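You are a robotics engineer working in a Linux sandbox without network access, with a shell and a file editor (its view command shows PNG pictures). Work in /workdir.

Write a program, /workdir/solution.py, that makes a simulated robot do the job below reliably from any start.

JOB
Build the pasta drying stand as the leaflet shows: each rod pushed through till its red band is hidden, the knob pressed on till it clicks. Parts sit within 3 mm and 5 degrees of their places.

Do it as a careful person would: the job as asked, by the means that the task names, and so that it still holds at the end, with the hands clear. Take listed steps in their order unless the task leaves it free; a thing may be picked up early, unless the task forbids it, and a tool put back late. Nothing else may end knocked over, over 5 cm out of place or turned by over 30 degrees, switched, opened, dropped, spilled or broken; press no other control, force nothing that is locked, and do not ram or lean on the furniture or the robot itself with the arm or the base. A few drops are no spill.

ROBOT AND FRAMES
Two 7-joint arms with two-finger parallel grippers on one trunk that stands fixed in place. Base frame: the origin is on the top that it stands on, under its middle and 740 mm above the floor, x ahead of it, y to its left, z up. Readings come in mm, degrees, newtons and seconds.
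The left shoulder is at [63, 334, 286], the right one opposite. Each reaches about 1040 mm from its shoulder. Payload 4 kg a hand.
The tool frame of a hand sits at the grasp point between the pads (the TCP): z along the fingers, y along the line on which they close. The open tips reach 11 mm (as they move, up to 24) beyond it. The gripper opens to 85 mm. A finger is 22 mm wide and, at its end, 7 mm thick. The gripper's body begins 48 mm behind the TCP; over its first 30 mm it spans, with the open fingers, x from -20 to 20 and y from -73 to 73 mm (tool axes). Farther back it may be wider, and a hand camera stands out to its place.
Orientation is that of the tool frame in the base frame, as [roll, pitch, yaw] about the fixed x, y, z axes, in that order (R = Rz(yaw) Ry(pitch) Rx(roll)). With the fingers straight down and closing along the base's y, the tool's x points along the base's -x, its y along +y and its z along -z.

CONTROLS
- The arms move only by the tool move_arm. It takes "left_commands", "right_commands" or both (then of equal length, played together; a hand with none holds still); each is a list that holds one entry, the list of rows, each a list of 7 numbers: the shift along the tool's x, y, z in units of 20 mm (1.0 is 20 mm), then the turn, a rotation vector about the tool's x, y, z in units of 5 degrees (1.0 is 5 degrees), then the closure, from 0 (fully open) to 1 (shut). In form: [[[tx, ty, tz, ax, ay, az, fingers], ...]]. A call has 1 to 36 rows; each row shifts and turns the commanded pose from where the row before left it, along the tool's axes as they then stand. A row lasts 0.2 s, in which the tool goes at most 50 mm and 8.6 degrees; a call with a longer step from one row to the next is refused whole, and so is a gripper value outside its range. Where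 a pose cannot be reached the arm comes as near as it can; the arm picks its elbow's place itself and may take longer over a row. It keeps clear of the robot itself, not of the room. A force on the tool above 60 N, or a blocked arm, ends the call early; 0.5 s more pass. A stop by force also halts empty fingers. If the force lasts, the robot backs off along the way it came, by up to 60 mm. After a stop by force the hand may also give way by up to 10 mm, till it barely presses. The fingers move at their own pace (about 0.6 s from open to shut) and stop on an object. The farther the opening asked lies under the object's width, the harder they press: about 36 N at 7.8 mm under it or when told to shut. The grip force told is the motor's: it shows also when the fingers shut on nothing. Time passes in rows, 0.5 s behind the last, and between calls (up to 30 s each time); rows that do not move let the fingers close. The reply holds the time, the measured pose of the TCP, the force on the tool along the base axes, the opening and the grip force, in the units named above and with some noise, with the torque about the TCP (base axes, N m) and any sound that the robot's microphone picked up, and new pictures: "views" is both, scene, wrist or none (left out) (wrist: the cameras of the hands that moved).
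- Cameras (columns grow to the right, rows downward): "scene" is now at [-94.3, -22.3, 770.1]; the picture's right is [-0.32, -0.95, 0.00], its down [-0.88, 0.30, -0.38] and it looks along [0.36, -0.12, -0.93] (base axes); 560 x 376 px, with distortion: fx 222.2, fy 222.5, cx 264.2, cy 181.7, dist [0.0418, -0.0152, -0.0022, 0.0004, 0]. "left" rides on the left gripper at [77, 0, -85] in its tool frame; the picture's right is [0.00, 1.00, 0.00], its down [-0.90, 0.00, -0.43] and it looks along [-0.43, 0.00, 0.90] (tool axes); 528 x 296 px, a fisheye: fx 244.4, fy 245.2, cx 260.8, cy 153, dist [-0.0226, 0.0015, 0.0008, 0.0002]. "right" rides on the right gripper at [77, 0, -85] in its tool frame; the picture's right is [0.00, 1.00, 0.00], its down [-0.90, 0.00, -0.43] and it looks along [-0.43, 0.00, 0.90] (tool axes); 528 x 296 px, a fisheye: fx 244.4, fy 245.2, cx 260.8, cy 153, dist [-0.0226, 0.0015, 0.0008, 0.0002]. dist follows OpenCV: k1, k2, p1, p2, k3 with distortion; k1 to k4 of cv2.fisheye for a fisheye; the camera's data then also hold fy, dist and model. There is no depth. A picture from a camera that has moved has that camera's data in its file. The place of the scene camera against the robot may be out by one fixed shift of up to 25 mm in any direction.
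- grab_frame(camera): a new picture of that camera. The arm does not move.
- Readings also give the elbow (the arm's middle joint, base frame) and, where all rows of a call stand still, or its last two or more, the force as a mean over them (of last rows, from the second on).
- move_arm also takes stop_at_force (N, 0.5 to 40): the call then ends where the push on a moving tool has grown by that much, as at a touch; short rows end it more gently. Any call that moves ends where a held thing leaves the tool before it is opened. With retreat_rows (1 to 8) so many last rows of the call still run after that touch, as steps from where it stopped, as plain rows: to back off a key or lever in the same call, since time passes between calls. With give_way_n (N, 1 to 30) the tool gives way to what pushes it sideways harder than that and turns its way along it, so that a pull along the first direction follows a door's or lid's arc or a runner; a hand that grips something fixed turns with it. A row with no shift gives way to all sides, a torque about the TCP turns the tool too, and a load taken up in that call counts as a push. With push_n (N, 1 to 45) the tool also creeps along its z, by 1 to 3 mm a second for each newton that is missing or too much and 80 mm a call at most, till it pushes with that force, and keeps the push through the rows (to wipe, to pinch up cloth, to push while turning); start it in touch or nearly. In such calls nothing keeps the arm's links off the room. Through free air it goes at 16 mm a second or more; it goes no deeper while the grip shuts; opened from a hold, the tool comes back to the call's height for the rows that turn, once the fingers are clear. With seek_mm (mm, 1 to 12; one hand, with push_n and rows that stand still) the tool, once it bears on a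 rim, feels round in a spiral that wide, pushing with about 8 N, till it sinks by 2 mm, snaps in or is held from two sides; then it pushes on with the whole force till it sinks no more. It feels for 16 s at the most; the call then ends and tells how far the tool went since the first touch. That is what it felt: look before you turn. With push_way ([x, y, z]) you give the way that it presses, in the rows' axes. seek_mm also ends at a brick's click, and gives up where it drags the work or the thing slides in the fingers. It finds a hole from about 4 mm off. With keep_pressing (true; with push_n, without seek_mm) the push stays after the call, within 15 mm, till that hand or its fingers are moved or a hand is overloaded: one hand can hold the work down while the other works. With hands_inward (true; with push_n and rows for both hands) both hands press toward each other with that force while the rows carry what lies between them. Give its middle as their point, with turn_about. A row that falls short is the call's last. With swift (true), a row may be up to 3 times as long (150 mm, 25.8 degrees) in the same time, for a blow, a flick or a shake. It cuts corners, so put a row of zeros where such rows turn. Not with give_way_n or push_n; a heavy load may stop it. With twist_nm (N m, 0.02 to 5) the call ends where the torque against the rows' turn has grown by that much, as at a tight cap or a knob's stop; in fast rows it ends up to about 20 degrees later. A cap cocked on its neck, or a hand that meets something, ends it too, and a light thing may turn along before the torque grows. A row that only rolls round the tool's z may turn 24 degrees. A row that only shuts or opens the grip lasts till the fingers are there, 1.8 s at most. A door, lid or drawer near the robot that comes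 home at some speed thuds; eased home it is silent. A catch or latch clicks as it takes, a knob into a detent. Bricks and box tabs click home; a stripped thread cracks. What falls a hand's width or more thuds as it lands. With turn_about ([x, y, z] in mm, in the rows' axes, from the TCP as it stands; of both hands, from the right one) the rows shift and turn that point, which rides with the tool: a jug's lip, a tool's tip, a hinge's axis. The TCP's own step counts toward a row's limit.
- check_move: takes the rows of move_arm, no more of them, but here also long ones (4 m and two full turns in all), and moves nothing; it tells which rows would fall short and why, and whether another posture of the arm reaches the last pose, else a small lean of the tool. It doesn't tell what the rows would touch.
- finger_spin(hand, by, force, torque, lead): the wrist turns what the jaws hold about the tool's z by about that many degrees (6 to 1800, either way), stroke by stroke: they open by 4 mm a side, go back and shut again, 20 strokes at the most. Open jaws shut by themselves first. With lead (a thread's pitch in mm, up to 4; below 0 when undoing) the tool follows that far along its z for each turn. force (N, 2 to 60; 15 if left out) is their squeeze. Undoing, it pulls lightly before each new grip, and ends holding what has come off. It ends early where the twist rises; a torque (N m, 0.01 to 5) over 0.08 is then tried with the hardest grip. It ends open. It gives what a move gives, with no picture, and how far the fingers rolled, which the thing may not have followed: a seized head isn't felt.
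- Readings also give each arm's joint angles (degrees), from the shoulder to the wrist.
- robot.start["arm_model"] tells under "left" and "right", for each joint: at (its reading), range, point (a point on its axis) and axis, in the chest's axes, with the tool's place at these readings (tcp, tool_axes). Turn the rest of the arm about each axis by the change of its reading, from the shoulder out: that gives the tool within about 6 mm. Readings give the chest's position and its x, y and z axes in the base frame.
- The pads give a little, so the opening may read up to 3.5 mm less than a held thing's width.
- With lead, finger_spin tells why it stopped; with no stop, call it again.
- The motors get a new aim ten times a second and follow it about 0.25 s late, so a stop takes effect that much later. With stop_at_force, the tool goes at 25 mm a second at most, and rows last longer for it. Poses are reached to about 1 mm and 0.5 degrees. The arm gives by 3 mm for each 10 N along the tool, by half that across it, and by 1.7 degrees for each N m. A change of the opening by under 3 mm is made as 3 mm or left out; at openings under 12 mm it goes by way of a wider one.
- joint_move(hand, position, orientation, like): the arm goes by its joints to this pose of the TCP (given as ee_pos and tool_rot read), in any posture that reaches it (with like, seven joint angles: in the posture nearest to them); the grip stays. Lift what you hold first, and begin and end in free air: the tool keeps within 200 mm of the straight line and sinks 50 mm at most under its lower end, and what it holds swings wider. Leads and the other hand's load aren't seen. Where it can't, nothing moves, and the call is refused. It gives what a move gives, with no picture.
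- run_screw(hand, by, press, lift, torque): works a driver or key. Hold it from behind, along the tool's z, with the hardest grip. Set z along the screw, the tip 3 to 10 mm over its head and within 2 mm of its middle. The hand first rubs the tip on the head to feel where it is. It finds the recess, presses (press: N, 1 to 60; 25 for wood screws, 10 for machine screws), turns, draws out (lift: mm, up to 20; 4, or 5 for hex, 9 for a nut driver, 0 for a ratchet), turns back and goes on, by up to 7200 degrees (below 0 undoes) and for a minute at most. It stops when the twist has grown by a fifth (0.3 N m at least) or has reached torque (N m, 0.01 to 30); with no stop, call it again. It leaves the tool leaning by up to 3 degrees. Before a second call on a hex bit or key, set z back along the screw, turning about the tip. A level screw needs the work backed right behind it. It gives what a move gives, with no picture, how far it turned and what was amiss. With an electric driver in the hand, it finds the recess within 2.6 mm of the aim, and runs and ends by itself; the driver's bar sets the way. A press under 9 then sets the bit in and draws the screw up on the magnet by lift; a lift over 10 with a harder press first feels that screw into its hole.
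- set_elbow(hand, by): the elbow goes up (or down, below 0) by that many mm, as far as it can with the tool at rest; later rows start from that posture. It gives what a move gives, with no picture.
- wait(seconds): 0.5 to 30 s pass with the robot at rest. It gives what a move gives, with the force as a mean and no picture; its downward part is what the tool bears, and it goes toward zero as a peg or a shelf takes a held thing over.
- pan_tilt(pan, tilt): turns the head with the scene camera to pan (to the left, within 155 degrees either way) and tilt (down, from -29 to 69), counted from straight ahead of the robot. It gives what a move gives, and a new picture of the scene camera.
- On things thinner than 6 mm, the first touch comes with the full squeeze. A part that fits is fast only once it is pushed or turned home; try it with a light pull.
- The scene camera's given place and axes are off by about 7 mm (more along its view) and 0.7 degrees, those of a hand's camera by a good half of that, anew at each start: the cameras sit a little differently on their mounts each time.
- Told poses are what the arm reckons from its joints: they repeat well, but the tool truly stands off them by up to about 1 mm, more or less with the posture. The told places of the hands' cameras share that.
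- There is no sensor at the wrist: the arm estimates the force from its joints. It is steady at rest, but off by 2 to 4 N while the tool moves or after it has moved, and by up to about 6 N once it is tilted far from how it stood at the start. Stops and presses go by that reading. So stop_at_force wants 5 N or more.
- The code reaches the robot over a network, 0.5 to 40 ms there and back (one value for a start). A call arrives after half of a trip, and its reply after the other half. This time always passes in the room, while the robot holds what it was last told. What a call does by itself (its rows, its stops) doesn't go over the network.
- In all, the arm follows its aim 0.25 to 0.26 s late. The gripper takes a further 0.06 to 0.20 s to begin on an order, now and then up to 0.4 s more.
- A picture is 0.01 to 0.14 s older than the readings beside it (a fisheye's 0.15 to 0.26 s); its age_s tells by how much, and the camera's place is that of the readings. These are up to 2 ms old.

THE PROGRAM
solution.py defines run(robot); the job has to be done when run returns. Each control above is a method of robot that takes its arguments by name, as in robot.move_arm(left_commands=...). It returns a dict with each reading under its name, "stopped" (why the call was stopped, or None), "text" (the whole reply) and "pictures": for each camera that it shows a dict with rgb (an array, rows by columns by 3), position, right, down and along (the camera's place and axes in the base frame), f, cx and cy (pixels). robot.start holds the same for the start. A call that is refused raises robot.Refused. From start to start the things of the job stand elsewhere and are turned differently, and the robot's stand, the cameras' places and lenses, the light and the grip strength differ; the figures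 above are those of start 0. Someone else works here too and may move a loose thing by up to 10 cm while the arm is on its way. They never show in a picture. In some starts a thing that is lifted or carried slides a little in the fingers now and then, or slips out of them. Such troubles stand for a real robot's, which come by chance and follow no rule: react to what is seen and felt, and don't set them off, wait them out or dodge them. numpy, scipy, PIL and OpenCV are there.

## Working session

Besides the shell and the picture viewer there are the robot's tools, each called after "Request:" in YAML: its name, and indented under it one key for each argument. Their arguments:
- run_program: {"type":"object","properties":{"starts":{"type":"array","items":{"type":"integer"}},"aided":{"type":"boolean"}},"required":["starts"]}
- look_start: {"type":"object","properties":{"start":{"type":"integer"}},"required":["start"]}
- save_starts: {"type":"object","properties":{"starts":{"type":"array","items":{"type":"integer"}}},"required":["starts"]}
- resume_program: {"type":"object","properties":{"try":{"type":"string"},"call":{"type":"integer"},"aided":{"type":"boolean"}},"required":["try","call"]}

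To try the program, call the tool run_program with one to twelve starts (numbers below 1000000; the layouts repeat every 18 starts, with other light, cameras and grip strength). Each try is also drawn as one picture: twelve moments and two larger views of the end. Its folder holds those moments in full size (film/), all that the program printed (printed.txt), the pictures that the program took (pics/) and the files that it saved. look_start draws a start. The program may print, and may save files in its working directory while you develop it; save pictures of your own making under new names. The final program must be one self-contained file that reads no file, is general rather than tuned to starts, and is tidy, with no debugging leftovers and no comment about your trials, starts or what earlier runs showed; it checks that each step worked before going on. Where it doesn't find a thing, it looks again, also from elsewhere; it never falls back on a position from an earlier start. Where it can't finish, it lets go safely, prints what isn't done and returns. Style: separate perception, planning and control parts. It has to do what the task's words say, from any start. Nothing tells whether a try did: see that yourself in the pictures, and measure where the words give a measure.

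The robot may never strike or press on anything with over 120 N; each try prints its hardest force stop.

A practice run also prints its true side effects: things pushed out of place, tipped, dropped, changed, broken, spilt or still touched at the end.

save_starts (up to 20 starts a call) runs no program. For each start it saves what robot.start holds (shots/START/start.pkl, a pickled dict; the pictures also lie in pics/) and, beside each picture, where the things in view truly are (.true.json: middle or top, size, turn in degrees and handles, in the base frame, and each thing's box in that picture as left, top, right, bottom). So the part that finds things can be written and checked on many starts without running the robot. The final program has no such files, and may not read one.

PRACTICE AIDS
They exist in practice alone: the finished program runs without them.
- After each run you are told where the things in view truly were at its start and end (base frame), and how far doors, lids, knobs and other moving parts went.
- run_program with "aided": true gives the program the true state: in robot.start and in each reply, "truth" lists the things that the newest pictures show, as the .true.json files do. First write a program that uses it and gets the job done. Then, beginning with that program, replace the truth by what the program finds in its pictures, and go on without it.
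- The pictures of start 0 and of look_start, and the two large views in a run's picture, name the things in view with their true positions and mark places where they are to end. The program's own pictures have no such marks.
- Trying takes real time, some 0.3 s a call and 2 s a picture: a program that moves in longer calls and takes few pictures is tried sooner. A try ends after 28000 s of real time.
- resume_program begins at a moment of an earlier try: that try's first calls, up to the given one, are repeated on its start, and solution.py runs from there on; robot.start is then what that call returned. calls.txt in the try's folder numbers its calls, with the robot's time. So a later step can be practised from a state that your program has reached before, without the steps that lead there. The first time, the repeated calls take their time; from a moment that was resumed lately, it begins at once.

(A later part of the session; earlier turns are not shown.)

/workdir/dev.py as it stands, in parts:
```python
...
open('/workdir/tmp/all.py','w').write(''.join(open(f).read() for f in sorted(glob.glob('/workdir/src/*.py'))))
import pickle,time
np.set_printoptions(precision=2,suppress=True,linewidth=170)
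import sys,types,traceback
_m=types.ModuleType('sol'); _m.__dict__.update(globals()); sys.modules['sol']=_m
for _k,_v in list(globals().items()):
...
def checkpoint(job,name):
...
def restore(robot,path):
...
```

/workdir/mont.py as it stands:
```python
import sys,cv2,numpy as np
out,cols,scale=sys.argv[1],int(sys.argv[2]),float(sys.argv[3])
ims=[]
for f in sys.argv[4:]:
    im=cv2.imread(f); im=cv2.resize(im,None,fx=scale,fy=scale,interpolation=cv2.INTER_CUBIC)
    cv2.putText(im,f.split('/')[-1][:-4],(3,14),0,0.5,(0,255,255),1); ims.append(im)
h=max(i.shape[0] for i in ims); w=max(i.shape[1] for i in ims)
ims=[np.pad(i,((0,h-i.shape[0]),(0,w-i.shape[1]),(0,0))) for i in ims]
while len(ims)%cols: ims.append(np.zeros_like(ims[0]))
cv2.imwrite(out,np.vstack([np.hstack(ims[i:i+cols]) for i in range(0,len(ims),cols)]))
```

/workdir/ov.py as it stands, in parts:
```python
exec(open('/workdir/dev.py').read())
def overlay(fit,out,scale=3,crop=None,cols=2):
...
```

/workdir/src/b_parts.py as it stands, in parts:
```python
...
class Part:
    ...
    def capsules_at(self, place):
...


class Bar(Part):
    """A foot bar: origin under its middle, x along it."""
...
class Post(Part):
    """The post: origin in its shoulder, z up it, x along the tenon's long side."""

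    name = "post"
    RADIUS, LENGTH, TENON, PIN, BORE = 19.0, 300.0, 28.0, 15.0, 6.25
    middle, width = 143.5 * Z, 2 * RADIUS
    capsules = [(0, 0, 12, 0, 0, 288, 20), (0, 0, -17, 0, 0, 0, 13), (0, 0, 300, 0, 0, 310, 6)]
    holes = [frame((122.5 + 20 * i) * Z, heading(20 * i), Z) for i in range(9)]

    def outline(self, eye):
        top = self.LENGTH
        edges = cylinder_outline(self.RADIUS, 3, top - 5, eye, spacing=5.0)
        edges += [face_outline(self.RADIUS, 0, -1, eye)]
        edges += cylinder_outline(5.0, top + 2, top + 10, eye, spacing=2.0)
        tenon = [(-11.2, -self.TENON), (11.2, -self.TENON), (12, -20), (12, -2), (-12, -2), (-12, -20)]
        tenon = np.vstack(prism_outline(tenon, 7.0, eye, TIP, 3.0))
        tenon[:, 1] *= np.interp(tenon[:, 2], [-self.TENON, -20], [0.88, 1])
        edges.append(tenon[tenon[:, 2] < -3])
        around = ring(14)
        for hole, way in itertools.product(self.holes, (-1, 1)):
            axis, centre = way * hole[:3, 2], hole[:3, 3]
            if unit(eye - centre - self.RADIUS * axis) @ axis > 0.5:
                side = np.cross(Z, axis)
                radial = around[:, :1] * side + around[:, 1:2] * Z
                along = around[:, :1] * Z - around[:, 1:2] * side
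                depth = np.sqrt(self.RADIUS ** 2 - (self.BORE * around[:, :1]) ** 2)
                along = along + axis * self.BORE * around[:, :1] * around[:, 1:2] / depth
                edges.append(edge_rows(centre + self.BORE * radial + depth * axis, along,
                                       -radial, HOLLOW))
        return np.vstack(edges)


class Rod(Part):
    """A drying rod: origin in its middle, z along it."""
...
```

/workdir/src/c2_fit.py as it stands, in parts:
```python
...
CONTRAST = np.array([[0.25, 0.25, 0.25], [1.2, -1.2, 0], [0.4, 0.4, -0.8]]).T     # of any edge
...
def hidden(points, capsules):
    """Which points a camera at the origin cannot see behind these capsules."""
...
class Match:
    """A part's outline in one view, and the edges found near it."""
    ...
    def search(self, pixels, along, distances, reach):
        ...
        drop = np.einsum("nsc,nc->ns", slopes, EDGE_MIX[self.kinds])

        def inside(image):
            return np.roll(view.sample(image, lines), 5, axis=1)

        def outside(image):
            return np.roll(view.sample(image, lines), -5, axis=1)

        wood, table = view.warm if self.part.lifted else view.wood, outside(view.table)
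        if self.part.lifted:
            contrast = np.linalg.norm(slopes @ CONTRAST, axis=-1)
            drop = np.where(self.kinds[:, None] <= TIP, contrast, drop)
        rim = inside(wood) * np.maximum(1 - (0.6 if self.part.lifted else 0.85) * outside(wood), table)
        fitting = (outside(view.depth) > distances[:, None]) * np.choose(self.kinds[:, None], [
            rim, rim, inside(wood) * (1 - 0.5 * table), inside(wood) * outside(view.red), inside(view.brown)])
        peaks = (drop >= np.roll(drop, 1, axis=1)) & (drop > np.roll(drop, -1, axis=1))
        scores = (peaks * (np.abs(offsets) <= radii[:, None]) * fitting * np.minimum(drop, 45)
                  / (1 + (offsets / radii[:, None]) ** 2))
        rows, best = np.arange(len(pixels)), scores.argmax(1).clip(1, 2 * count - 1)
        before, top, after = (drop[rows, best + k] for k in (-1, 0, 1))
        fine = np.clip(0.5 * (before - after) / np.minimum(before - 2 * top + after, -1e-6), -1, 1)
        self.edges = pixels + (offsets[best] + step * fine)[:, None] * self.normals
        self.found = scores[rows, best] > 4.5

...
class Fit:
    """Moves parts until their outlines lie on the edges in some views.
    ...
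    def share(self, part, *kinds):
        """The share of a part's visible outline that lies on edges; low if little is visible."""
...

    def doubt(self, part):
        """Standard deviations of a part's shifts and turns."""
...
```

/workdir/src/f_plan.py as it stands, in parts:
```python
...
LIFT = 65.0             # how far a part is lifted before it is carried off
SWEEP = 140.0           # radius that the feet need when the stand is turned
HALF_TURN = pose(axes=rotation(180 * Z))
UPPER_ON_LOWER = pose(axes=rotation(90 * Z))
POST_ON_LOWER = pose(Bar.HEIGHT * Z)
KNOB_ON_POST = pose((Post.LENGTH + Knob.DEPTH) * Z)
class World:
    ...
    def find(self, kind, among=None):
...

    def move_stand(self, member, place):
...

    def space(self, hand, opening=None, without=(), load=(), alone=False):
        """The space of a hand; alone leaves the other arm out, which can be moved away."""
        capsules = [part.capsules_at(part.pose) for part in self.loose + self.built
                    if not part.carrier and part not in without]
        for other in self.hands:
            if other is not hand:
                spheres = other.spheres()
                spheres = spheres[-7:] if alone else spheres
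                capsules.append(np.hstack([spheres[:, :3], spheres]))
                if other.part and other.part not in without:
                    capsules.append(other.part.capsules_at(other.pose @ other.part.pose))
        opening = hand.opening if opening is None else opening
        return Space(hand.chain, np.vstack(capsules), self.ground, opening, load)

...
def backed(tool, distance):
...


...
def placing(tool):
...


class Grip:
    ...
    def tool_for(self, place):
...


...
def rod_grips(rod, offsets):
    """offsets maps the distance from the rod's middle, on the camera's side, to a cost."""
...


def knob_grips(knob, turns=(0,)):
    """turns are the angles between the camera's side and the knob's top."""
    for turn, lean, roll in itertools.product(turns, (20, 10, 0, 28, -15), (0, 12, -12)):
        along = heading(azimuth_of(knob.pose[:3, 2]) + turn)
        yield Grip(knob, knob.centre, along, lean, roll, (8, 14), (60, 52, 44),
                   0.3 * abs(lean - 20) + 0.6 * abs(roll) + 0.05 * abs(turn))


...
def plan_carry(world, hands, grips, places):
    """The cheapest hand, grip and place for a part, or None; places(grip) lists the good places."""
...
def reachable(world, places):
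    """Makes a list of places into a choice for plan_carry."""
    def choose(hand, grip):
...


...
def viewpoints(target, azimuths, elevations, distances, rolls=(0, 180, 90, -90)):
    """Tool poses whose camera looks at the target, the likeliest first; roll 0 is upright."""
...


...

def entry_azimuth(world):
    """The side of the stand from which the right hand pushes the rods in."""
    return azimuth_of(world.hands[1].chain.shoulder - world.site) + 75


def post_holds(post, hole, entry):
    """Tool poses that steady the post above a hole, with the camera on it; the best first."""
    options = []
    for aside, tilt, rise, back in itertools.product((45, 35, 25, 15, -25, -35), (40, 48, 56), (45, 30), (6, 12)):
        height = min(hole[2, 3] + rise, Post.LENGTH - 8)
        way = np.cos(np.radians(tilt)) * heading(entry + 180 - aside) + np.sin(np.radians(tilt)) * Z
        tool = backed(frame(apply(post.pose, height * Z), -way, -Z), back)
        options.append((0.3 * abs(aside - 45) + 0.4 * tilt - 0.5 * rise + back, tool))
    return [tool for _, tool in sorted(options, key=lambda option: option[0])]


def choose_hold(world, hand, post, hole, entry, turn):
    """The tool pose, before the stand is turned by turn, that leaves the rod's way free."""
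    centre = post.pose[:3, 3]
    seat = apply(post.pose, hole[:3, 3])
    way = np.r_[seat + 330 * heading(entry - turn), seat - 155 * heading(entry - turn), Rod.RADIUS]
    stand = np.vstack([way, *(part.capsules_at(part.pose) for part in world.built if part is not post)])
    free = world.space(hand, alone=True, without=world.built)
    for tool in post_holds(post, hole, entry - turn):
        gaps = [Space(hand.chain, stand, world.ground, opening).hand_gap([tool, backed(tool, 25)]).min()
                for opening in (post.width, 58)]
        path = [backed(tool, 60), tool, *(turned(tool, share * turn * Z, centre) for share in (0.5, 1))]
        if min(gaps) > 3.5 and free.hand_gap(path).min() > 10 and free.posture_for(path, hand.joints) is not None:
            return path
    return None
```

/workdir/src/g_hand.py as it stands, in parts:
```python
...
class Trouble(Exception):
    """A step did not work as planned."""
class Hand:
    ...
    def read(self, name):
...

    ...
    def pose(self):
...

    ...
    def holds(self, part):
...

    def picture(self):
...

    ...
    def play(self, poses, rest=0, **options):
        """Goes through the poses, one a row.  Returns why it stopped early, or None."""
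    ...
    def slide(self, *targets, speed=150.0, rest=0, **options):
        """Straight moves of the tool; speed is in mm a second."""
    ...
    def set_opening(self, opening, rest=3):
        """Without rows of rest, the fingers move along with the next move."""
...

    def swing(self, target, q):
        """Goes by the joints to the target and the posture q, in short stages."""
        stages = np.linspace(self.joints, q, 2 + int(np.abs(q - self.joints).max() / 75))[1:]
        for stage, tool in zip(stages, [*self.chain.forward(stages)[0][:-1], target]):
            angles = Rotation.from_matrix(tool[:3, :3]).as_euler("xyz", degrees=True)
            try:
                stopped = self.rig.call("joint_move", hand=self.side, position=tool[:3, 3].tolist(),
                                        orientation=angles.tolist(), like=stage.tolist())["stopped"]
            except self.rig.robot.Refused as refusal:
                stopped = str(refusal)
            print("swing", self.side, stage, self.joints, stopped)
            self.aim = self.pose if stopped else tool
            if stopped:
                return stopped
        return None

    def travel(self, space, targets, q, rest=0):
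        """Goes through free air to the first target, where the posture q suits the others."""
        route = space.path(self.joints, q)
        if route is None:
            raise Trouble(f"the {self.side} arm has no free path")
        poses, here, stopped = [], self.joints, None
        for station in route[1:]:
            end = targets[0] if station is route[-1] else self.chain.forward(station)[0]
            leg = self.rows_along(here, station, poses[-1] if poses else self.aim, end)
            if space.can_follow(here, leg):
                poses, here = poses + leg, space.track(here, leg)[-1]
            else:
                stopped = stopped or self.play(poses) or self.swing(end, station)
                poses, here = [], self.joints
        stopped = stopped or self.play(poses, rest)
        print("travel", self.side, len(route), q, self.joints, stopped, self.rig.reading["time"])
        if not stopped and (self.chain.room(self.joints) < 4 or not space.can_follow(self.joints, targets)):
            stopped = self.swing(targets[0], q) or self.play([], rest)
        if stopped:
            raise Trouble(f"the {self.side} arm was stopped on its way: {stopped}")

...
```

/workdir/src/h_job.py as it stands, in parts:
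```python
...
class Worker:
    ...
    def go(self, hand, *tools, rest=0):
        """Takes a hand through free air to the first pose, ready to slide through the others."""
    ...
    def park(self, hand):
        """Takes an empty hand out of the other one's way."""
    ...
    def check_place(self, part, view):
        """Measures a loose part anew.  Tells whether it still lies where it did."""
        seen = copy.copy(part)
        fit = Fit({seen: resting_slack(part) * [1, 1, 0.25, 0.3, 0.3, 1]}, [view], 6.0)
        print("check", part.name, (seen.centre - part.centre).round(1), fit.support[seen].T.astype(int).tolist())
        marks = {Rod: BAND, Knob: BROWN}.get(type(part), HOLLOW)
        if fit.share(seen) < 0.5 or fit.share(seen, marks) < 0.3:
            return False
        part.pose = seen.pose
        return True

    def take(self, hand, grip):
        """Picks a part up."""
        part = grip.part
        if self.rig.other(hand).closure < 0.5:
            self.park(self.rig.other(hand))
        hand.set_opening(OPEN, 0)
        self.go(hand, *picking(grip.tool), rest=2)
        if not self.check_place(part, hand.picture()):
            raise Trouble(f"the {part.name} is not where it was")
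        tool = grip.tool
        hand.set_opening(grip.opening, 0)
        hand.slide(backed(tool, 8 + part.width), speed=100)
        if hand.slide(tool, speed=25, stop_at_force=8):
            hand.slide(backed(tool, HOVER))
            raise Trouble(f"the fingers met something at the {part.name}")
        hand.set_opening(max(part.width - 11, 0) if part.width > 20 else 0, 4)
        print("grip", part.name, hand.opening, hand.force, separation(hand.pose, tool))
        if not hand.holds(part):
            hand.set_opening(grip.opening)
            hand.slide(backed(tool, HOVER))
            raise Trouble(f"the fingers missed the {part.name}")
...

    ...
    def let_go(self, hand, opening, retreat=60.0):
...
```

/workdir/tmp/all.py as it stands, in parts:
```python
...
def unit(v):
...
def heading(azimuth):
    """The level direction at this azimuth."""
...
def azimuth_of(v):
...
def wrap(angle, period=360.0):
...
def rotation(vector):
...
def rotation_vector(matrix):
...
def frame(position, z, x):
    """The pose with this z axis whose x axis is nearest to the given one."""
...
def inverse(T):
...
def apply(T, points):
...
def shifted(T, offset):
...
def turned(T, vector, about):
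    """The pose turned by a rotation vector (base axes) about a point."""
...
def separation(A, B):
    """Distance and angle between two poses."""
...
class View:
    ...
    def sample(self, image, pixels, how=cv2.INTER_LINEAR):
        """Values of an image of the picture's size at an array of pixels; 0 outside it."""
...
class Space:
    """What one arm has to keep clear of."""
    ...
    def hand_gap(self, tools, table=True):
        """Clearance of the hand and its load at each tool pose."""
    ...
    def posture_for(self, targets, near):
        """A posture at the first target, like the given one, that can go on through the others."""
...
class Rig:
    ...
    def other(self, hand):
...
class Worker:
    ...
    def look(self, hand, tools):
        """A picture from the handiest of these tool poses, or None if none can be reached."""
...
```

```bash
cd /workdir && python3 mont.py tmp/m.png 2 1.25 $(ls runs/017_start2/pics/*.png | tail -6)
```

```text
(no output)
```

View /workdir/tmp/m.png

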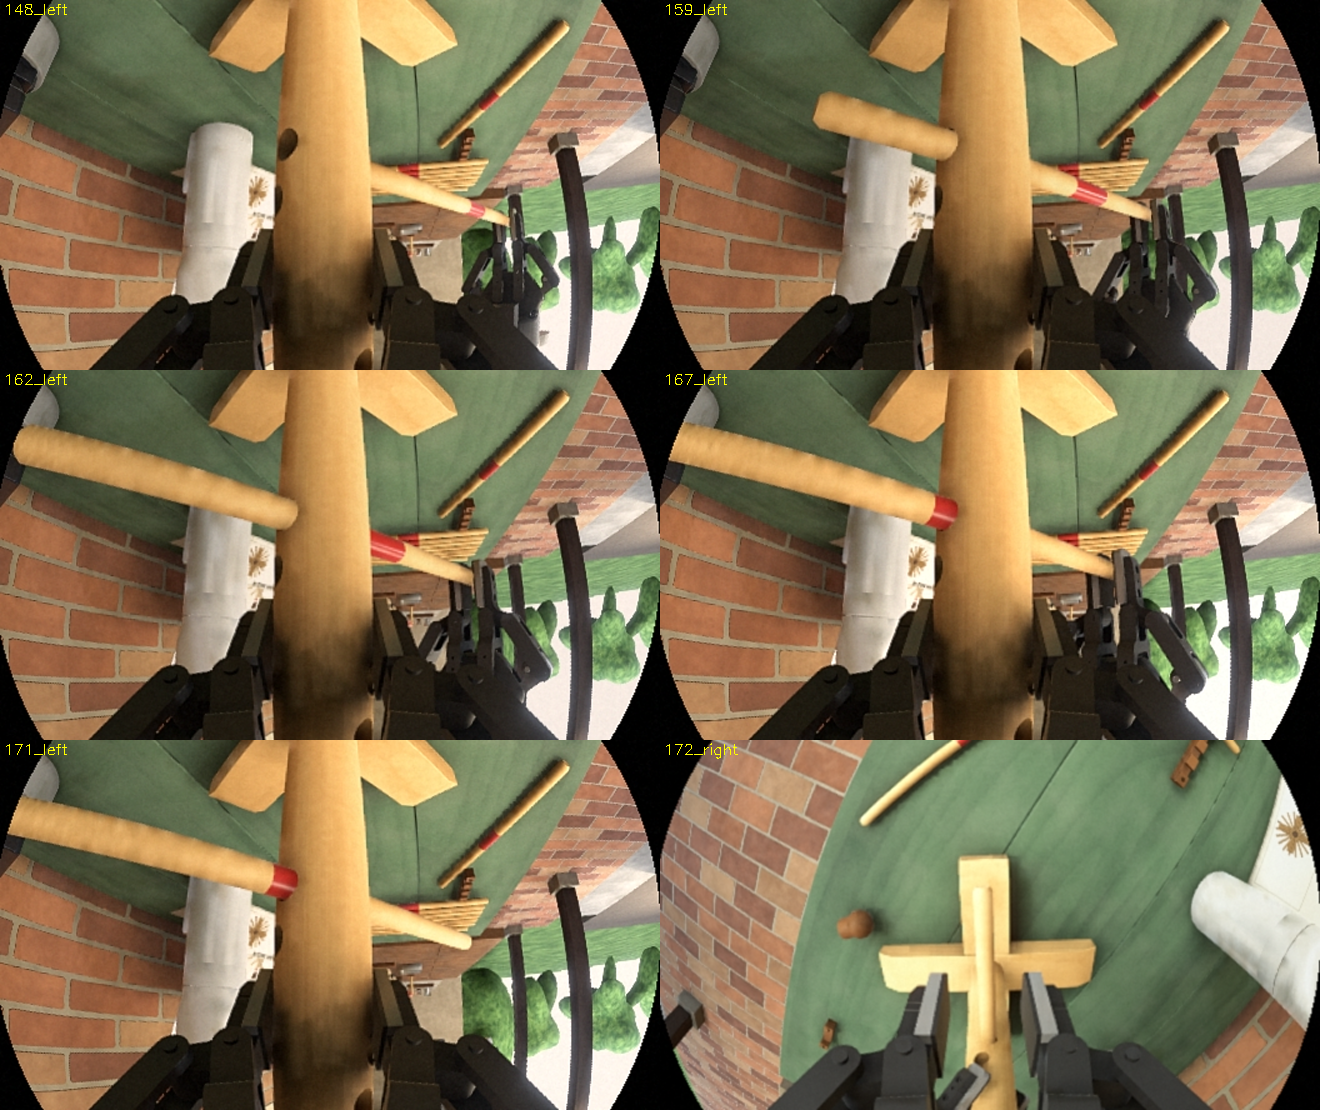

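```bash
cd /workdir && python3 - <<'EOF'
p='src/b_parts.py'; s=open(p).read()
s=s.replace("    holes = [frame((122.5 + 20 * i) * Z, heading(20 * i), Z) for i in range(9)]\n","    holes = [frame((122 + 20 * i) * Z, heading(20 * i), Z) for i in range(9)]\n    filled = 0                  # so many holes, from the bottom, have a rod in them\n")
s=s.replace("itertools.product(self.holes, (-1, 1))","itertools.product(self.holes[self.filled:], (-1, 1))")
open(p,'w').write(s)

p='src/c2_fit.py'; s=open(p).read()
s+='''

def try_pivots(part, views, angles):
    """Turns a carried part about the line on which the fingers close, to where it fits best."""
    def score(guess):
        local = [inverse(view.pose) @ view.tools[part.carrier] @ guess for view in views]
        return sum(Match(view, part, place, 2.0, ()).found.sum() for view, place in zip(views, local))

    guesses = [turned(part.pose, angle * Y, 10 * Z) for angle in angles]
    scores = ndimage.gaussian_filter1d(np.array([score(guess) for guess in guesses], float), 0.7)
    best = np.argmax(scores * (1 - 0.008 * np.abs(angles)))
    part.pose = guesses[best]
    debug("pivot", angles[best], scores[best])


def band_showing(view, seat, outward, blinds):
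    """Where red shows on the half of a rod that points outward from its seat in the post.

    Gives the distance of the red's far end from the post, 0 if there is none, or None if
    the rod cannot be seen next to the post.
    """
    reaches = np.arange(Post.RADIUS + 0.25, Rod.HALF - 4, 0.5)
    axis = seat + reaches[:, None] * outward
    front = unit(view.eye - seat - outward * ((view.eye - seat) @ outward))
    reds, woods = [], []
    for roll in (-35, 0, 35):
        points = axis + Rod.RADIUS * rotation(roll * outward) @ front
        local = apply(inverse(view.pose), points)
        pixels = view.pixels(local)
        shown = view.sample(view.depth, pixels, cv2.INTER_NEAREST) > np.linalg.norm(local, axis=1)
        shown &= ~hidden(local, blinds)
        reds.append(shown * view.sample(view.red, pixels))
        woods.append(shown * view.sample(view.warm, pixels))
    red, wood = np.median(reds, axis=0), np.median(woods, axis=0)
    if np.mean(np.maximum(red, wood)[:24]) < 0.6:
        return None
    painted = ndimage.uniform_filter1d(red, 3) > 0.5
    return float(reaches[painted].max() + 0.25 - Post.RADIUS) if painted.any() else 0.0
'''
open(p,'w').write(s)

p='src/f_plan.py'; s=open(p).read()
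s=s[:s.index("def entry_azimuth(")]
s+='''def entry_azimuth(world):
    """The side of the stand from which the right hand pushes the rods in."""
    return azimuth_of(world.hands[1].chain.shoulder - world.site) + 75


def post_holds(post, hole, exit_azimuth):
    """Tool poses that steady the post above a hole, with the camera on that hole; the best first."""
    options = []
    for aside, tilt, rise, back in itertools.product((45, 36, -45, -36, 27), (40, 46), (45, 36, 27, 18), (6, 12)):
        if hole[2, 3] + rise < Post.LENGTH + 1:
            way = np.cos(np.radians(tilt)) * heading(exit_azimuth + aside) + np.sin(np.radians(tilt)) * Z
            tool = backed(frame(apply(post.pose, hole[:3, 3] + rise * Z), -way, -Z), back)
            options.append((45 - abs(aside) + 12 * (aside < 0) + tilt - 0.4 * rise + 0.7 * back, tool))
    return [tool for _, tool in sorted(options, key=lambda option: option[0])]


def choose_hold(world, hand, hole, turn):
    """Tool poses for taking the post and turning the stand, such that the rod's way stays free."""
    post = world.find(Post)
    seat = post.pose @ hole
    outward = entry_side(seat, entry_azimuth(world) - turn)
    way = np.r_[seat[:3, 3] + 330 * outward, seat[:3, 3] - 155 * outward, Rod.RADIUS]
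    stand = np.vstack([way, *(part.capsules_at(part.pose) for part in world.built if part is not post)])
    free = world.space(hand, HOLD_OPENING, without=world.built, alone=True)
    for tool in post_holds(post, hole, azimuth_of(-outward)):
        gaps = [Space(hand.chain, stand, world.ground, opening).hand_gap([tool, backed(tool, 25)]).min()
                for opening in (post.width, HOLD_OPENING)]
        path = [backed(tool, 55), tool, *(turned(tool, share * turn * Z, seat[:3, 3]) for share in (0.5, 1))]
        if (min(gaps) > 3.5 and free.hand_gap(path).min() > 25
                and free.posture_for(path, hand.joints) is not None):
            return path
    return None


def entry_side(seat, azimuth):
    """Of the two ways along a hole, the one nearer to this azimuth."""
    return seat[:3, 2] * np.sign(seat[:3, 2] @ heading(azimuth))


def threaded(seat, outward, hold):
    """The tool pose that has a rod, held like this, in its seat, with the hand above it."""
    in_hand = frame(hold[:3, 3], hold[:3, 2] * np.sign(hold[0, 2]), -Z)
    return frame(seat[:3, 3], outward, Z) @ inverse(in_hand)


def threading(tool, outward):
    """The poses at which a rod is shown to the other camera, and the hand's way from there."""
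    return (shifted(tool, 215 * outward + 42 * Z), shifted(tool, 200 * outward), tool,
            backed(tool, 80))
'''
s=s.replace("SWEEP = 140.0 ","HOLD_OPENING = 58.0     # of the hand that comes to steady the post\nSWEEP = 140.0 ")
s=s.replace('''    def space(self, hand''','''    def settle_stand(self):
        """Notes that the stand, with no hand on it, stands upright and has its parts in place."""
        post = self.find(Post)
        post.pose = frame(post.pose[:3, 3] * [1, 1, 0] + Bar.HEIGHT * Z, Z, post.pose[:3, 0])
        lower = post.pose @ inverse(POST_ON_LOWER)
        places = [lower, lower @ UPPER_ON_LOWER, post.pose, *(post.pose @ hole for hole in Post.holes),
                  post.pose @ KNOB_ON_POST]
        for part, place in zip(self.built, places):
            part.pose = place
        self.site = lower[:3, 3]

    def add(self, part):
        """Notes that a part now belongs to the stand."""
        self.loose.remove(part)
        self.built.append(part)

    def space(self, hand''')
open(p,'w').write(s)

p='dev.py'; s=open(p).read()
s=s.replace("import pickle,time","import pickle,time\ndef debug(*a): print(*[np.round(x,2) if isinstance(x,(float,np.floating,np.ndarray,tuple)) else x for x in a])\ndef d6(T): return np.r_[T[:3,3],rotation_vector(T[:3,:3])].round(2)\ndef sup(f,p): return ' '.join(f'{int(b)}/{int(a)}' for a,b in f.support[p] if a)")
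open(p,'w').write(s)
p='src/g_hand.py'; s=open(p).read()
s=s.replace('print("swing", self.side, stage, self.joints, stopped)','debug("  swing", self.side, stage.round(), stopped)').replace('        print("travel", self.side, len(route), q, self.joints, stopped, self.rig.reading["time"])\n','')
open(p,'w').write(s)
EOF
cat > src/j_rods.py <<'EOF'

    def measure_post(self, views, slack, reach):
        """Measures the post of the stand; the other parts are taken to follow it."""
        world = self.world
        post = world.find(Post)
        seen = copy.copy(post)
        fit = Fit({seen: slack}, views, reach, among=world.built[3:])
        debug("post", seen.centre - post.centre, d6(seen.pose @ inverse(post.pose))[3:], sup(fit, seen))
        if fit.share(seen, RIM) < 0.35 or fit.share(seen, HOLLOW) < 0.35:
            raise Trouble("the stand is not where it was")
        world.move_stand(post, seen.pose)

    def steady_post(self, hole):
        """The left hand takes the post, and turns the stand till this hole faces the right hand."""
        world, hand = self.world, self.left
        post = world.find(Post)

        def turn_needed():
            return wrap(entry_azimuth(world) - azimuth_of((post.pose @ hole)[:3, 2]), 180)

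        turn = turn_needed()
        path = choose_hold(world, hand, hole, turn)
        if path is None:
            raise Trouble("the left hand cannot hold the post")
        debug("hold", "turn", turn, path[1][:3, 3], azimuth_of(-path[3][:3, 2]), path[3][2, 2])
        hand.set_opening(HOLD_OPENING, 0)
        self.go(hand, *path, rest=2)
        before = post.pose
        self.measure_post([hand.picture()], [4, 4, 0.5, 0.2, 0.2, 5], 7.0)
        tool = post.pose @ inverse(before) @ path[1]
        hand.slide(backed(tool, 25), speed=80)
        if hand.slide(tool, speed=25, stop_at_force=6):
            hand.slide(backed(tool, 55))
            raise Trouble("the fingers met something at the post")
        hand.squeeze(post)
        if not hand.holds(post):
            raise Trouble("the fingers missed the post")
        hold, turn = inverse(hand.pose) @ post.pose, turn_needed()
        shares = np.linspace(0, 1, 2 + int(abs(turn) / 2.5))[1:]
        stopped = hand.play([turned(tool, share * turn * Z, post.centre) for share in shares], rest=2)
        world.move_stand(post, hand.pose @ hold)
        if stopped:
            raise Trouble("the stand would not turn")
        self.measure_post([hand.picture()], [2, 2, 1, 0.5, 0.5, 4], 4.0)

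    def release_post(self):
        self.let_go(self.left, HOLD_OPENING, 55)
        self.world.settle_stand()

    def rod_way(self, hole, hold):
        """The tool pose that has a rod in this hole, and the direction from there to the hand."""
        seat = self.world.find(Post).pose @ hole
        outward = entry_side(seat, entry_azimuth(self.world))
        return threaded(seat, outward, hold), outward

    def fetch_rod(self, hole):
        world, hand = self.world, self.right
        rods = [part for part in world.loose if isinstance(part, Rod)]
        grips = [grip for rod in rods for grip in rod_grips(rod, {128: 0, 115: 6})]
        plan = plan_carry(world, [hand], grips, lambda hand, grip: [None])
        grip = plan[1]
        debug("rod", grip.part.centre, grip.cost, grip.opening, grip.tool[:3, 3])
        self.take(hand, grip)

    def measure_rod(self, views, reach):
        """Measures the carried rod together with the post."""
        world, rod = self.world, self.right.part
        post = world.find(Post)
        seen, before = copy.copy(post), rod.pose
        fit = Fit({seen: [1.5, 1.5, 1, 0.4, 0.4, 1], rod: [2, 1.2, 3, 1, 3, 0.5]}, views, reach,
                  among=[seen, rod, *world.built[3:]])
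        debug(" rod", d6(rod.pose @ inverse(before)), fit.doubt(rod)[[0, 1, 2]], sup(fit, rod), "|", sup(fit, seen))
        world.move_stand(post, seen.pose)
        if fit.share(rod) < 0.4:
            raise Trouble("the rod cannot be made out in the fingers")

    def thread_rod(self, hole):
        """Brings the carried rod's tip through the hole."""
        hand, rod = self.right, self.right.part
        self.go(hand, *threading(*self.rod_way(hole, rod.pose)), rest=2)
        for _ in range(3):
            views = [hand.picture(), self.left.picture()]
            try_pivots(rod, views[1:], np.arange(-24, 24.1, 0.75))
            self.measure_rod(views, 5.0)
            for distance in (200, 177):
                tool, outward = self.rod_way(hole, rod.pose)
                hand.slide(shifted(tool, distance * outward), speed=60, rest=2)
                views.append(self.left.picture())
                self.measure_rod(views, 3.0)
            self.views = views
            tool, outward = self.rod_way(hole, rod.pose)
            hand.slide(shifted(tool, 174 * outward), speed=20)
            stopped = (hand.slide(shifted(tool, 158 * outward), speed=8, stop_at_force=6)
                       or hand.slide(shifted(tool, 90 * outward), speed=25, stop_at_force=9, rest=2))
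            debug(" in", stopped, tool[:3, :3].T @ hand.force)
            if not stopped:
                return
            hand.slide(shifted(tool, 200 * outward), speed=25)
            hand.slide(threading(tool, outward)[0], rest=2)
        raise Trouble("the rod does not go into its hole")

    def centre_rod(self, hole):
        """Pushes the rod on till its band is hidden, and lets go of it."""
        world, hand, rod = self.world, self.right, self.right.part
        post = world.find(Post)
        post.filled += 1
        self.views += [hand.picture(), self.left.picture()]
        self.measure_rod(self.views[-2:], 4.0)
        tool, outward = self.rod_way(hole, rod.pose)
        stopped = hand.slide(tool, speed=25, stop_at_force=14, rest=1)
        debug(" home", stopped, tool[:3, :3].T @ hand.force, (hand.pose[:3, 3] - tool[:3, 3]) @ outward)
        self.let_go(hand, 32, 80)
        hand.play([], 2)
        world.add(rod)
        seat = (post.pose @ hole)[:3, 3]
        self.views += [hand.picture(), self.left.picture()]
        debug(" band", band_showing(self.views[-2], seat, outward, ()), band_showing(self.views[-1], seat, -outward, ()))

    def add_rod(self):
        hole = Post.holes[len(self.world.built) - 3]
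        self.steady_post(hole)
        self.fetch_rod(hole)
        self.thread_rod(hole)
        self.centre_rod(hole)
        self.release_post()
EOF
python3 - <<'EOF'
p='/workdir/src/g_hand.py'; s=open(p).read()
s=s.replace("    def swing(",'''    def squeeze(self, part):
        self.set_opening(part.width - 11 if part.width > 20 else 0, 4)

    def swing(''')
open(p,'w').write(s)
p='/workdir/src/h_job.py'; s=open(p).read()
s=s.replace("        hand.set_opening(max(part.width - 11, 0) if part.width > 20 else 0, 4)\n","        hand.squeeze(part)\n")
s=s.replace('        print("grip", part.name, hand.opening, hand.force, separation(hand.pose, tool))\n','')
s=s.replace('print("check", part.name, (seen.centre - part.centre).round(1), fit.support[seen].T.astype(int).tolist())','debug("check", part.name, seen.centre - part.centre, sup(fit, seen))')
open(p,'w').write(s)
EOF
cat > solution.py <<'EOF'
exec(open('/workdir/dev.py').read())
def run(robot):
    job=restore(robot,f'/workdir/runs/015_start2/a.pkl'); w=job.world; L,R=job.hands
    w.find(Post).pose=frame([294,-93.3,30],Z,w.find(Post).pose[:3,0]); w.settle_stand()
    job.park(R)
    for i in range(9):
        try: job.add_rod()
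        finally: checkpoint(job,f'rod{i}')
EOF
python3 -c "exec(open('dev.py').read())"
```

```text
(no output)
```

Request:
resume_program:
  try: "015_start2"
  call: 94

```text
start 2: the program ran to its end; ended at 609 s after 308 calls; force stops 0; side effects: none; picture: runs/018_start2/film.png
truly, at the start (base frame, mm): lower foot bar middle [248.0, -190.0, 15.0], turned 75.0 degrees; upper foot bar middle [216.0, 62.0, 15.0], turned 170.0 degrees; drilled post middle [319.0, 162.0, 27.0], turned 90.0 degrees; drying rod middle [325.0, -657.0, 18.0], turned 180.0 degrees; drying rod middle [325.0, -626.0, 18.0], turned -180.0 degrees; drying rod middle [325.0, -597.0, 18.0], turned -180.0 degrees; drying rod middle [325.0, -568.0, 18.0], turned -180.0 degrees; drying rod middle [325.0, -541.0, 18.0], turned 180.0 degrees; drying rod middle [325.0, -512.0, 18.0], turned 180.0 degrees; drying rod middle [325.0, -483.0, 18.0], turned 180.0 degrees; drying rod middle [326.0, -734.0, 6.0], turned -6.0 degrees; drying rod middle [440.0, -312.0, 6.0], turned 67.0 degrees; acorn knob middle [455.0, -64.0, 17.0], turned 45.0 degrees; leaflet middle [-26.0, -618.0, 133.0], turned 103.0 degrees
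truly, at the end (base frame, mm): lower foot bar middle [291.0, -87.0, 15.0], turned 145.0 degrees; upper foot bar middle [291.0, -87.0, 15.0], turned -125.0 degrees; drilled post middle [291.0, -87.0, 174.0], turned -37.0 degrees; drying rod middle [291.0, -86.0, 271.0], turned 83.0 degrees; drying rod middle [290.0, -88.0, 231.0], turned 43.0 degrees; drying rod middle [292.0, -86.0, 251.0], turned 63.0 degrees; drying rod middle [291.0, -87.0, 191.0], turned 3.0 degrees; drying rod middle [291.0, -87.0, 211.0], turned 23.0 degrees; drying rod middle [290.0, -87.0, 171.0], turned -16.0 degrees; drying rod middle [291.0, -87.0, 151.0], turned -36.0 degrees; drying rod middle [290.0, -87.0, 311.0], turned -57.0 degrees; drying rod middle [291.0, -86.0, 291.0], turned -77.0 degrees; acorn knob middle [455.0, -64.0, 17.0], turned 45.0 degrees
None [ 0.21 -1.06  0.79]
 rod [ 0.38 -0.38  0.13  0.03 -0.02 -0.05] [0.83 0.62 0.96] 60/86 7/14 9/10 | 41/68 26/42
 home None [ 1.02 -1.98  1.16] -1.13
 band 0.0 0.0
== checkpoint rod5 time 470.0
hold turn -20.4 [287.21 -91.03 320.86] 165.96 -0.64
post [0.02 0.19 0.28] [-0.01 -0.03 -0.35] 45/59 38/42
post [-0.03  0.33  0.68] [-0.01  0.02  0.87] 34/53 36/42
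rod [ 325.3  -654.35   17.93] 0.0 36 [ 453.3  -654.09   29.47]
check rod [-0.68 -0.45 -0.2 ] 64/64 7/7 10/10
pivot -0.75 66.85
 rod [ 0.63  0.39 -1.02 -0.05  0.6   0.1 ] [1.02 0.67 1.11] 81/101 7/7 7/10 | 34/53 35/42
 rod [-0.71  0.11  0.4  -0.01 -0.09 -0.06] [0.72 0.64 0.98] 153/178 14/14 15/20 | 72/110 71/84
 rod [ 0.11 -0.05 -0.3   0.01  0.03  0.  ] [0.7  0.63 0.92] 223/254 14/14 25/30 | 114/167 107/126
 in None [ 0.85 -1.    0.2 ]
 rod [ 0.81 -0.02 -0.35  0.    0.03 -0.06] [0.67 0.62 0.92] 58/82 14/14 8/10 | 48/68 23/28
 home None [ 0.49 -0.99  0.7 ] -0.48
 band 0.0 0.0
== checkpoint rod6 time 514.5
hold turn -20.82 [288.33 -91.12 331.86] 165.81 -0.64
post [-0.97  0.88  0.23] [-0.05  0.   -0.17] 37/55 28/28
post [-0.22  0.03  0.67] [-0.08  0.02  0.61] 35/48 28/28
rod [ 439.41 -310.46    9.61] 1.99 36 [ 487.92 -192.01   25.36]
check rod [ 1.05 -0.9  -1.53] 65/66 7/7 10/10
pivot 0.0 60.66
 rod [-1.4  -0.01  1.43  0.01 -0.73 -0.31] [1.02 0.65 1.11] 77/94 7/7 6/10 | 44/58 28/28
 rod [-0.52  0.04  0.3  -0.01 -0.1   0.16] [0.73 0.65 0.99] 151/172 14/14 13/20 | 85/107 56/56
 rod [ 0.13  0.01 -0.35 -0.    0.05  0.05] [0.72 0.65 0.93] 227/249 13/14 21/30 | 123/155 84/84
 in None [ 0.41 -0.68  0.81]
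 rod [ 0.1   0.17  0.21 -0.03 -0.01 -0.05] [0.67 0.65 0.93] 65/85 14/14 8/10 | 43/70 14/14
 home None [0.24 0.74 0.4 ] -0.7
 band 0.0 0.0
== checkpoint rod7 time 562.1
hold turn -21.09 [283.49 -90.21 337.71] 166.03 -0.64
post [-0.57  0.93  0.2 ] [-0.02 -0.03 -0.76] 40/51 14/14
post [-0.49  0.33  0.73] [-0.1  -0.05  2.96] 34/47 14/14
rod [ 326.97 -731.61    7.94] 2.95 36 [ 454.31 -744.54   25.36]
check rod [-2.03 -2.14 -1.09] 68/68 7/7 10/10
pivot 0.0 49.02
 rod [-0.56  0.23  0.43 -0.05 -0.38 -0.03] [1.04 0.67 1.18] 49/76 7/7 6/10 | 39/54 14/14
 rod [ 0.1   0.12 -0.35 -0.02  0.09  0.08] [0.84 0.67 1.04] 117/155 9/9 6/20 | 76/102 28/28
 rod [ 0.6   0.18 -0.85 -0.04  0.13  0.15] [0.83 0.66 0.98] 184/228 9/9 10/30 | 109/146 42/42
 in None [0.57 0.39 0.7 ]
 rod [ 0.05  0.23 -0.14 -0.05 -0.02  0.06] [0.68 0.64 1.05] 60/84 14/14 8/10 | 36/65
 home None [ 0.61 -0.91  1.1 ] -0.47
 band 0.0 0.0
== checkpoint rod8 time 609.5
```

View /workdir/runs/018_start2/film.png

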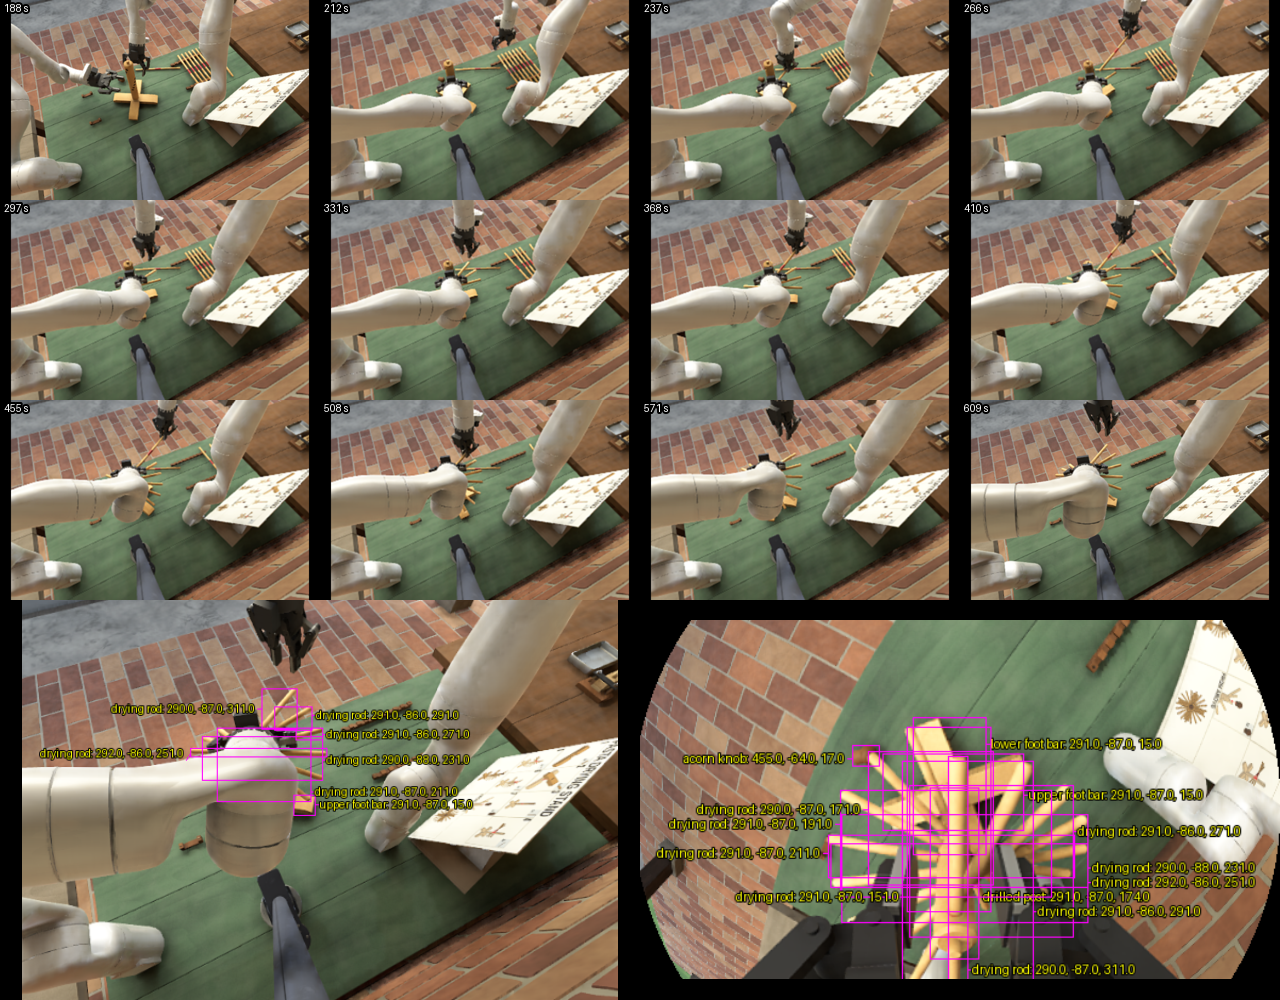

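```bash
cd /workdir; grep -v "^ rod" runs/018_start2/printed.txt | head -60; tail -1 runs/018_start2/calls.txt
```

```text
hold turn -30.01 [289.57 -94.52 200.86] 165.35 -0.64
post [-1.02  0.    0.26] [-0.06  0.05  1.34] 91/96 63/70
post [ 0.26 -0.09  0.69] [ 0.06 -0.04  1.25] 55/67 44/61
rod [ 325.09 -480.68   19.55] 0.0 23 [ 453.09 -480.5    30.64]
check rod [-0.68 -1.27 -0.86] 64/64 7/7 10/10
pivot 0.0 68.29
 in None [ 0.31 -0.51  1.3 ]
 home None [0.27 1.1  2.6 ] -0.93
 band 0.0 0.0
== checkpoint rod0 time 243.3
hold turn -20.92 [289.54 -93.5  220.86] 165.38 -0.64
post [-0.92 -0.2   0.27] [-0.03 -0.01 -0.6 ] 86/93 62/70
post [-0.09  0.05  0.59] [-0.02 -0.17  1.27] 50/66 44/61
rod [ 324.9  -509.37   16.04] 0.0 23 [ 452.9  -509.04   27.39]
check rod [-0.59 -0.81  0.33] 60/60 7/7 10/10
pivot -0.75 47.89
 in None [0.63 0.51 0.49]
 home None [-1.05  0.39  1.21] -0.29
 band 0.0 0.0
== checkpoint rod1 time 288.2
hold turn -21.39 [288.97 -93.82 240.86] 165.41 -0.64
post [-1.31  0.6   0.25] [-0.08  0.04 -0.33] 83/91 61/70
post [0.42 0.25 0.59] [-0.   -0.06  1.95] 46/61 41/61
rod [ 325.28 -566.48   19.85] 0.0 23 [ 453.28 -566.25   31.21]
check rod [-0.58 -1.01 -0.87] 64/64 7/7 10/10
pivot 0.0 67.92
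 in None [ 0.   -0.94  1.2 ]
 home None [-0.11  0.17  1.1 ] 0.01
 band 0.0 0.0
== checkpoint rod2 time 333.3
hold turn -21.66 [288.01 -93.55 260.86] 165.57 -0.64
post [-0.73  0.7   0.24] [-0.02 -0.   -0.5 ] 71/88 62/70
post [-0.18  0.92  0.66] [0.1  0.08 1.11] 45/59 50/61
rod [ 324.75 -538.34   16.28] 0.0 36 [ 452.75 -537.93   27.83]
check rod [ 1.01 -7.41  1.66] 60/60 7/7 10/10
pivot -1.5 57.42
 in None [-0.2   0.25  2.2 ]
 home None [ 0.77 -0.46 -0.29] -0.89
 band 0.0 0.0
== checkpoint rod3 time 378.5
hold turn -21.4 [287.73 -92.3  280.86] 165.75 -0.64
post [-0.94  0.17  0.21] [-0.02  0.01 -0.5 ] 58/75 62/70
post [0.32 0.12 0.7 ] [0.04 0.13 0.88] 36/56 45/61
rod [ 325.   -624.73   17.17] 0.0 23 [ 453.   -624.26   29.09]
check rod [-1.02 -1.12 -0.1 ] 62/62 7/7 10/10
pivot 0.0 65.66
 in None [0.54 0.1  1.8 ]
 home None [-0.35 -0.94  1.5 ] 0.44
 band 0.0 0.0
== checkpoint rod4 time 424.2
hold turn -21.04 [287.69 -92.02 300.86] 165.79 -0.64
post [-0.37  0.52  0.22] [-0.03  0.03 -0.17] 50/67 48/56
post [0.09 0.84 0.65] [ 0.06 -0.03  0.79] 33/51 40/56
rod [ 325.19 -595.55   15.97] 0.0 36 [ 453.19 -595.15   27.76]
check rod [ 0.84 -7.41  1.76] 59/60 7/7 10/10
pivot 1.5 74.01
 in None [ 0.21 -1.06  0.79]
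 home None [ 1.02 -1.98  1.16] -1.13
 band 0.0 0.0
== checkpoint rod5 time 470.0
402 609.5 s move_arm
```

```bash
cd /workdir && python3 - <<'EOF'
p='src/b_parts.py'; s=open(p).read()
s=s.replace("frame((122 + 20 * i) * Z","frame((121.3 + 20 * i) * Z")
open(p,'w').write(s)
p='src/c2_fit.py'; s=open(p).read()
old=s[s.index("        wood, table = view.warm if"):s.index("        peaks = (drop")]
new='''        kinds, wood, table = self.kinds[:, None], view.wood, outside(view.table)
        if self.part.lifted:
            kinds, wood = np.where(kinds == BROWN, RIM, kinds), view.warm
            drop = np.where(kinds <= TIP, np.linalg.norm(slopes @ CONTRAST, axis=-1), drop)
        rim = inside(wood) * np.maximum(1 - (0.6 if self.part.lifted else 0.85) * outside(wood), table)
        fitting = (outside(view.depth) > distances[:, None]) * np.choose(kinds, [
            rim, rim, inside(wood) * (1 - 0.5 * table), inside(wood) * outside(view.red), inside(view.brown)])
'''
s=s.replace(old,new); open(p,'w').write(s)
p='src/f_plan.py'; s=open(p).read()
s=s.replace("(20, 10, 0, 28, -15), (0, 12, -12)):","(20, 10, 0, 28, -12, -22), (0, 12, -12, 22, -22)):")
open(p,'w').write(s)
EOF
cat > src/k_knob.py <<'EOF'

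    def look_from_two_sides(self, hand, point, elevations, distances):
        """Pictures of a point by the other hand than this one, about a right angle apart."""
        views, azimuths = [], azimuth_of(hand.pose[:3, 2]) + np.arange(-120, 121, 15)
        for _ in range(2):
            view = self.look(self.rig.other(hand), viewpoints(point, azimuths, elevations, distances))
            if view:
                views.append(view)
                azimuths = azimuths[np.abs(np.abs(wrap(azimuths - azimuth_of(view.eye - point))) - 90) < 35]
                debug("view", view.eye - point)
        return views

    def press_knob(self):
        world = self.world
        post, knob = world.find(Post), world.find(Knob)
        places = [post.pose @ KNOB_ON_POST @ pose(axes=rotation(turn * Z)) for turn in range(0, 360, 15)]
        hand, grip, place = plan_carry(world, self.hands, knob_grips(knob, (0, 180)), reachable(world, places))
        debug("knob", hand.side, grip.cost, grip.tool[:3, 2], grip.tool_for(place)[:3, 2], grip.tool_for(place)[:3, 0])
        self.take(hand, grip)
        tool = grip.tool_for(place)
        self.go(hand, *placing(tool), rest=1)
        hand.slide(shifted(tool, 32 * Z), speed=60, rest=2)
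        views = [hand.picture()] + self.look_from_two_sides(hand, place[:3, 3] - 10 * Z, (15, 28), (170, 200))
        self.views = views
        self.place = place
EOF
cat > solution.py <<'EOF'
exec(open('/workdir/dev.py').read())
def run(robot):
    job=restore(robot,f'/workdir/runs/018_start2/rod8.pkl'); w=job.world; L,R=job.hands
    job.press_knob(); checkpoint(job,'a')
EOF
cat > t7.py <<'EOF'
exec(open('ov.py').read())
job=restore(None,'runs/018_start2/rod8.pkl'); world=w=job.world
post, knob = world.find(Post), world.find(Knob)
places = [post.pose @ KNOB_ON_POST @ pose(axes=rotation(turn * Z)) for turn in range(0, 360, 15)]
t=time.time()
hand, grip, place = plan_carry(world, job.hands, knob_grips(knob, (0, 180)), reachable(world, places))
debug("knob", hand.side, grip.cost, grip.tool[:3, 2], grip.tool_for(place)[:3, 2], grip.tool_for(place)[:3, 0],time.time()-t)
EOF
python3 t7.py
```

```text
knob left 22.34 [-0.4  -0.13 -0.91] [-0.83 -0.42  0.37] [0.33 0.17 0.93] 2.59
```

Request:
resume_program:
  try: "018_start2"
  call: 402

```text
start 2: the program crashed; ended at 623 s after 9 calls; force stops 0; side effects: ps knob is still touched; picture: runs/019_start2/film.png
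truly, at the start (base frame, mm): lower foot bar middle [248.0, -190.0, 15.0], turned 75.0 degrees; upper foot bar middle [216.0, 62.0, 15.0], turned 170.0 degrees; drilled post middle [319.0, 162.0, 27.0], turned 90.0 degrees; drying rod middle [325.0, -657.0, 18.0], turned 180.0 degrees; drying rod middle [325.0, -626.0, 18.0], turned -180.0 degrees; drying rod middle [325.0, -597.0, 18.0], turned -180.0 degrees; drying rod middle [325.0, -568.0, 18.0], turned -180.0 degrees; drying rod middle [325.0, -541.0, 18.0], turned 180.0 degrees; drying rod middle [325.0, -512.0, 18.0], turned 180.0 degrees; drying rod middle [325.0, -483.0, 18.0], turned 180.0 degrees; drying rod middle [326.0, -734.0, 6.0], turned -6.0 degrees; drying rod middle [440.0, -312.0, 6.0], turned 67.0 degrees; acorn knob middle [455.0, -64.0, 17.0], turned 45.0 degrees; leaflet middle [-26.0, -618.0, 133.0], turned 103.0 degrees
truly, at the end (base frame, mm): lower foot bar middle [283.0, -80.0, 15.0], turned 144.0 degrees; upper foot bar middle [283.0, -80.0, 15.0], turned -126.0 degrees; drilled post middle [283.0, -80.0, 174.0], turned -38.0 degrees; drying rod middle [325.0, -657.0, 18.0], turned 180.0 degrees; drying rod middle [325.0, -626.0, 18.0], turned -180.0 degrees; drying rod middle [325.0, -598.0, 18.0], turned 180.0 degrees; drying rod middle [283.0, -80.0, 191.0], turned 2.0 degrees; drying rod middle [322.0, -284.0, 12.0], turned 143.0 degrees; drying rod middle [283.0, -80.0, 171.0], turned -18.0 degrees; drying rod middle [284.0, -80.0, 151.0], turned -37.0 degrees; drying rod middle [326.0, -734.0, 6.0], turned -6.0 degrees; drying rod middle [447.0, -315.0, 6.0], turned 67.0 degrees; acorn knob middle [451.0, -60.0, 283.0], turned 135.0 degrees
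knob left 22.34 [-0.4  -0.13 -0.91] [-0.83 -0.42  0.37] [0.33 0.17 0.93]
check knob [-0.14 -0.4   0.04] 46/48
  swing left [  3.  67. -51.  59. -59. 111. 100.] it found no way there; nothing moved
Traceback (most recent call last):
  File "solution.py", line 4, in run
    job.press_knob(); checkpoint(job,'a')
    ~~~~~~~~~~~~~~^^
  File "/workdir/tmp/all.py", line 2101, in press_knob
    self.go(hand, *placing(tool), rest=1)
    ~~~~~~~^^^^^^^^^^^^^^^^^^^^^^^^^^^^^^
  File "/workdir/tmp/all.py", line 1750, in go
    hand.travel(space, tools, posture, rest)
    ~~~~~~~~~~~^^^^^^^^^^^^^^^^^^^^^^^^^^^^^
  File "/workdir/tmp/all.py", line 1688, in travel
    raise Trouble(f"the {self.side} arm was stopped on its way: {stopped}")
sol.Trouble: the left arm was stopped on its way: it found no way there; nothing moved
```

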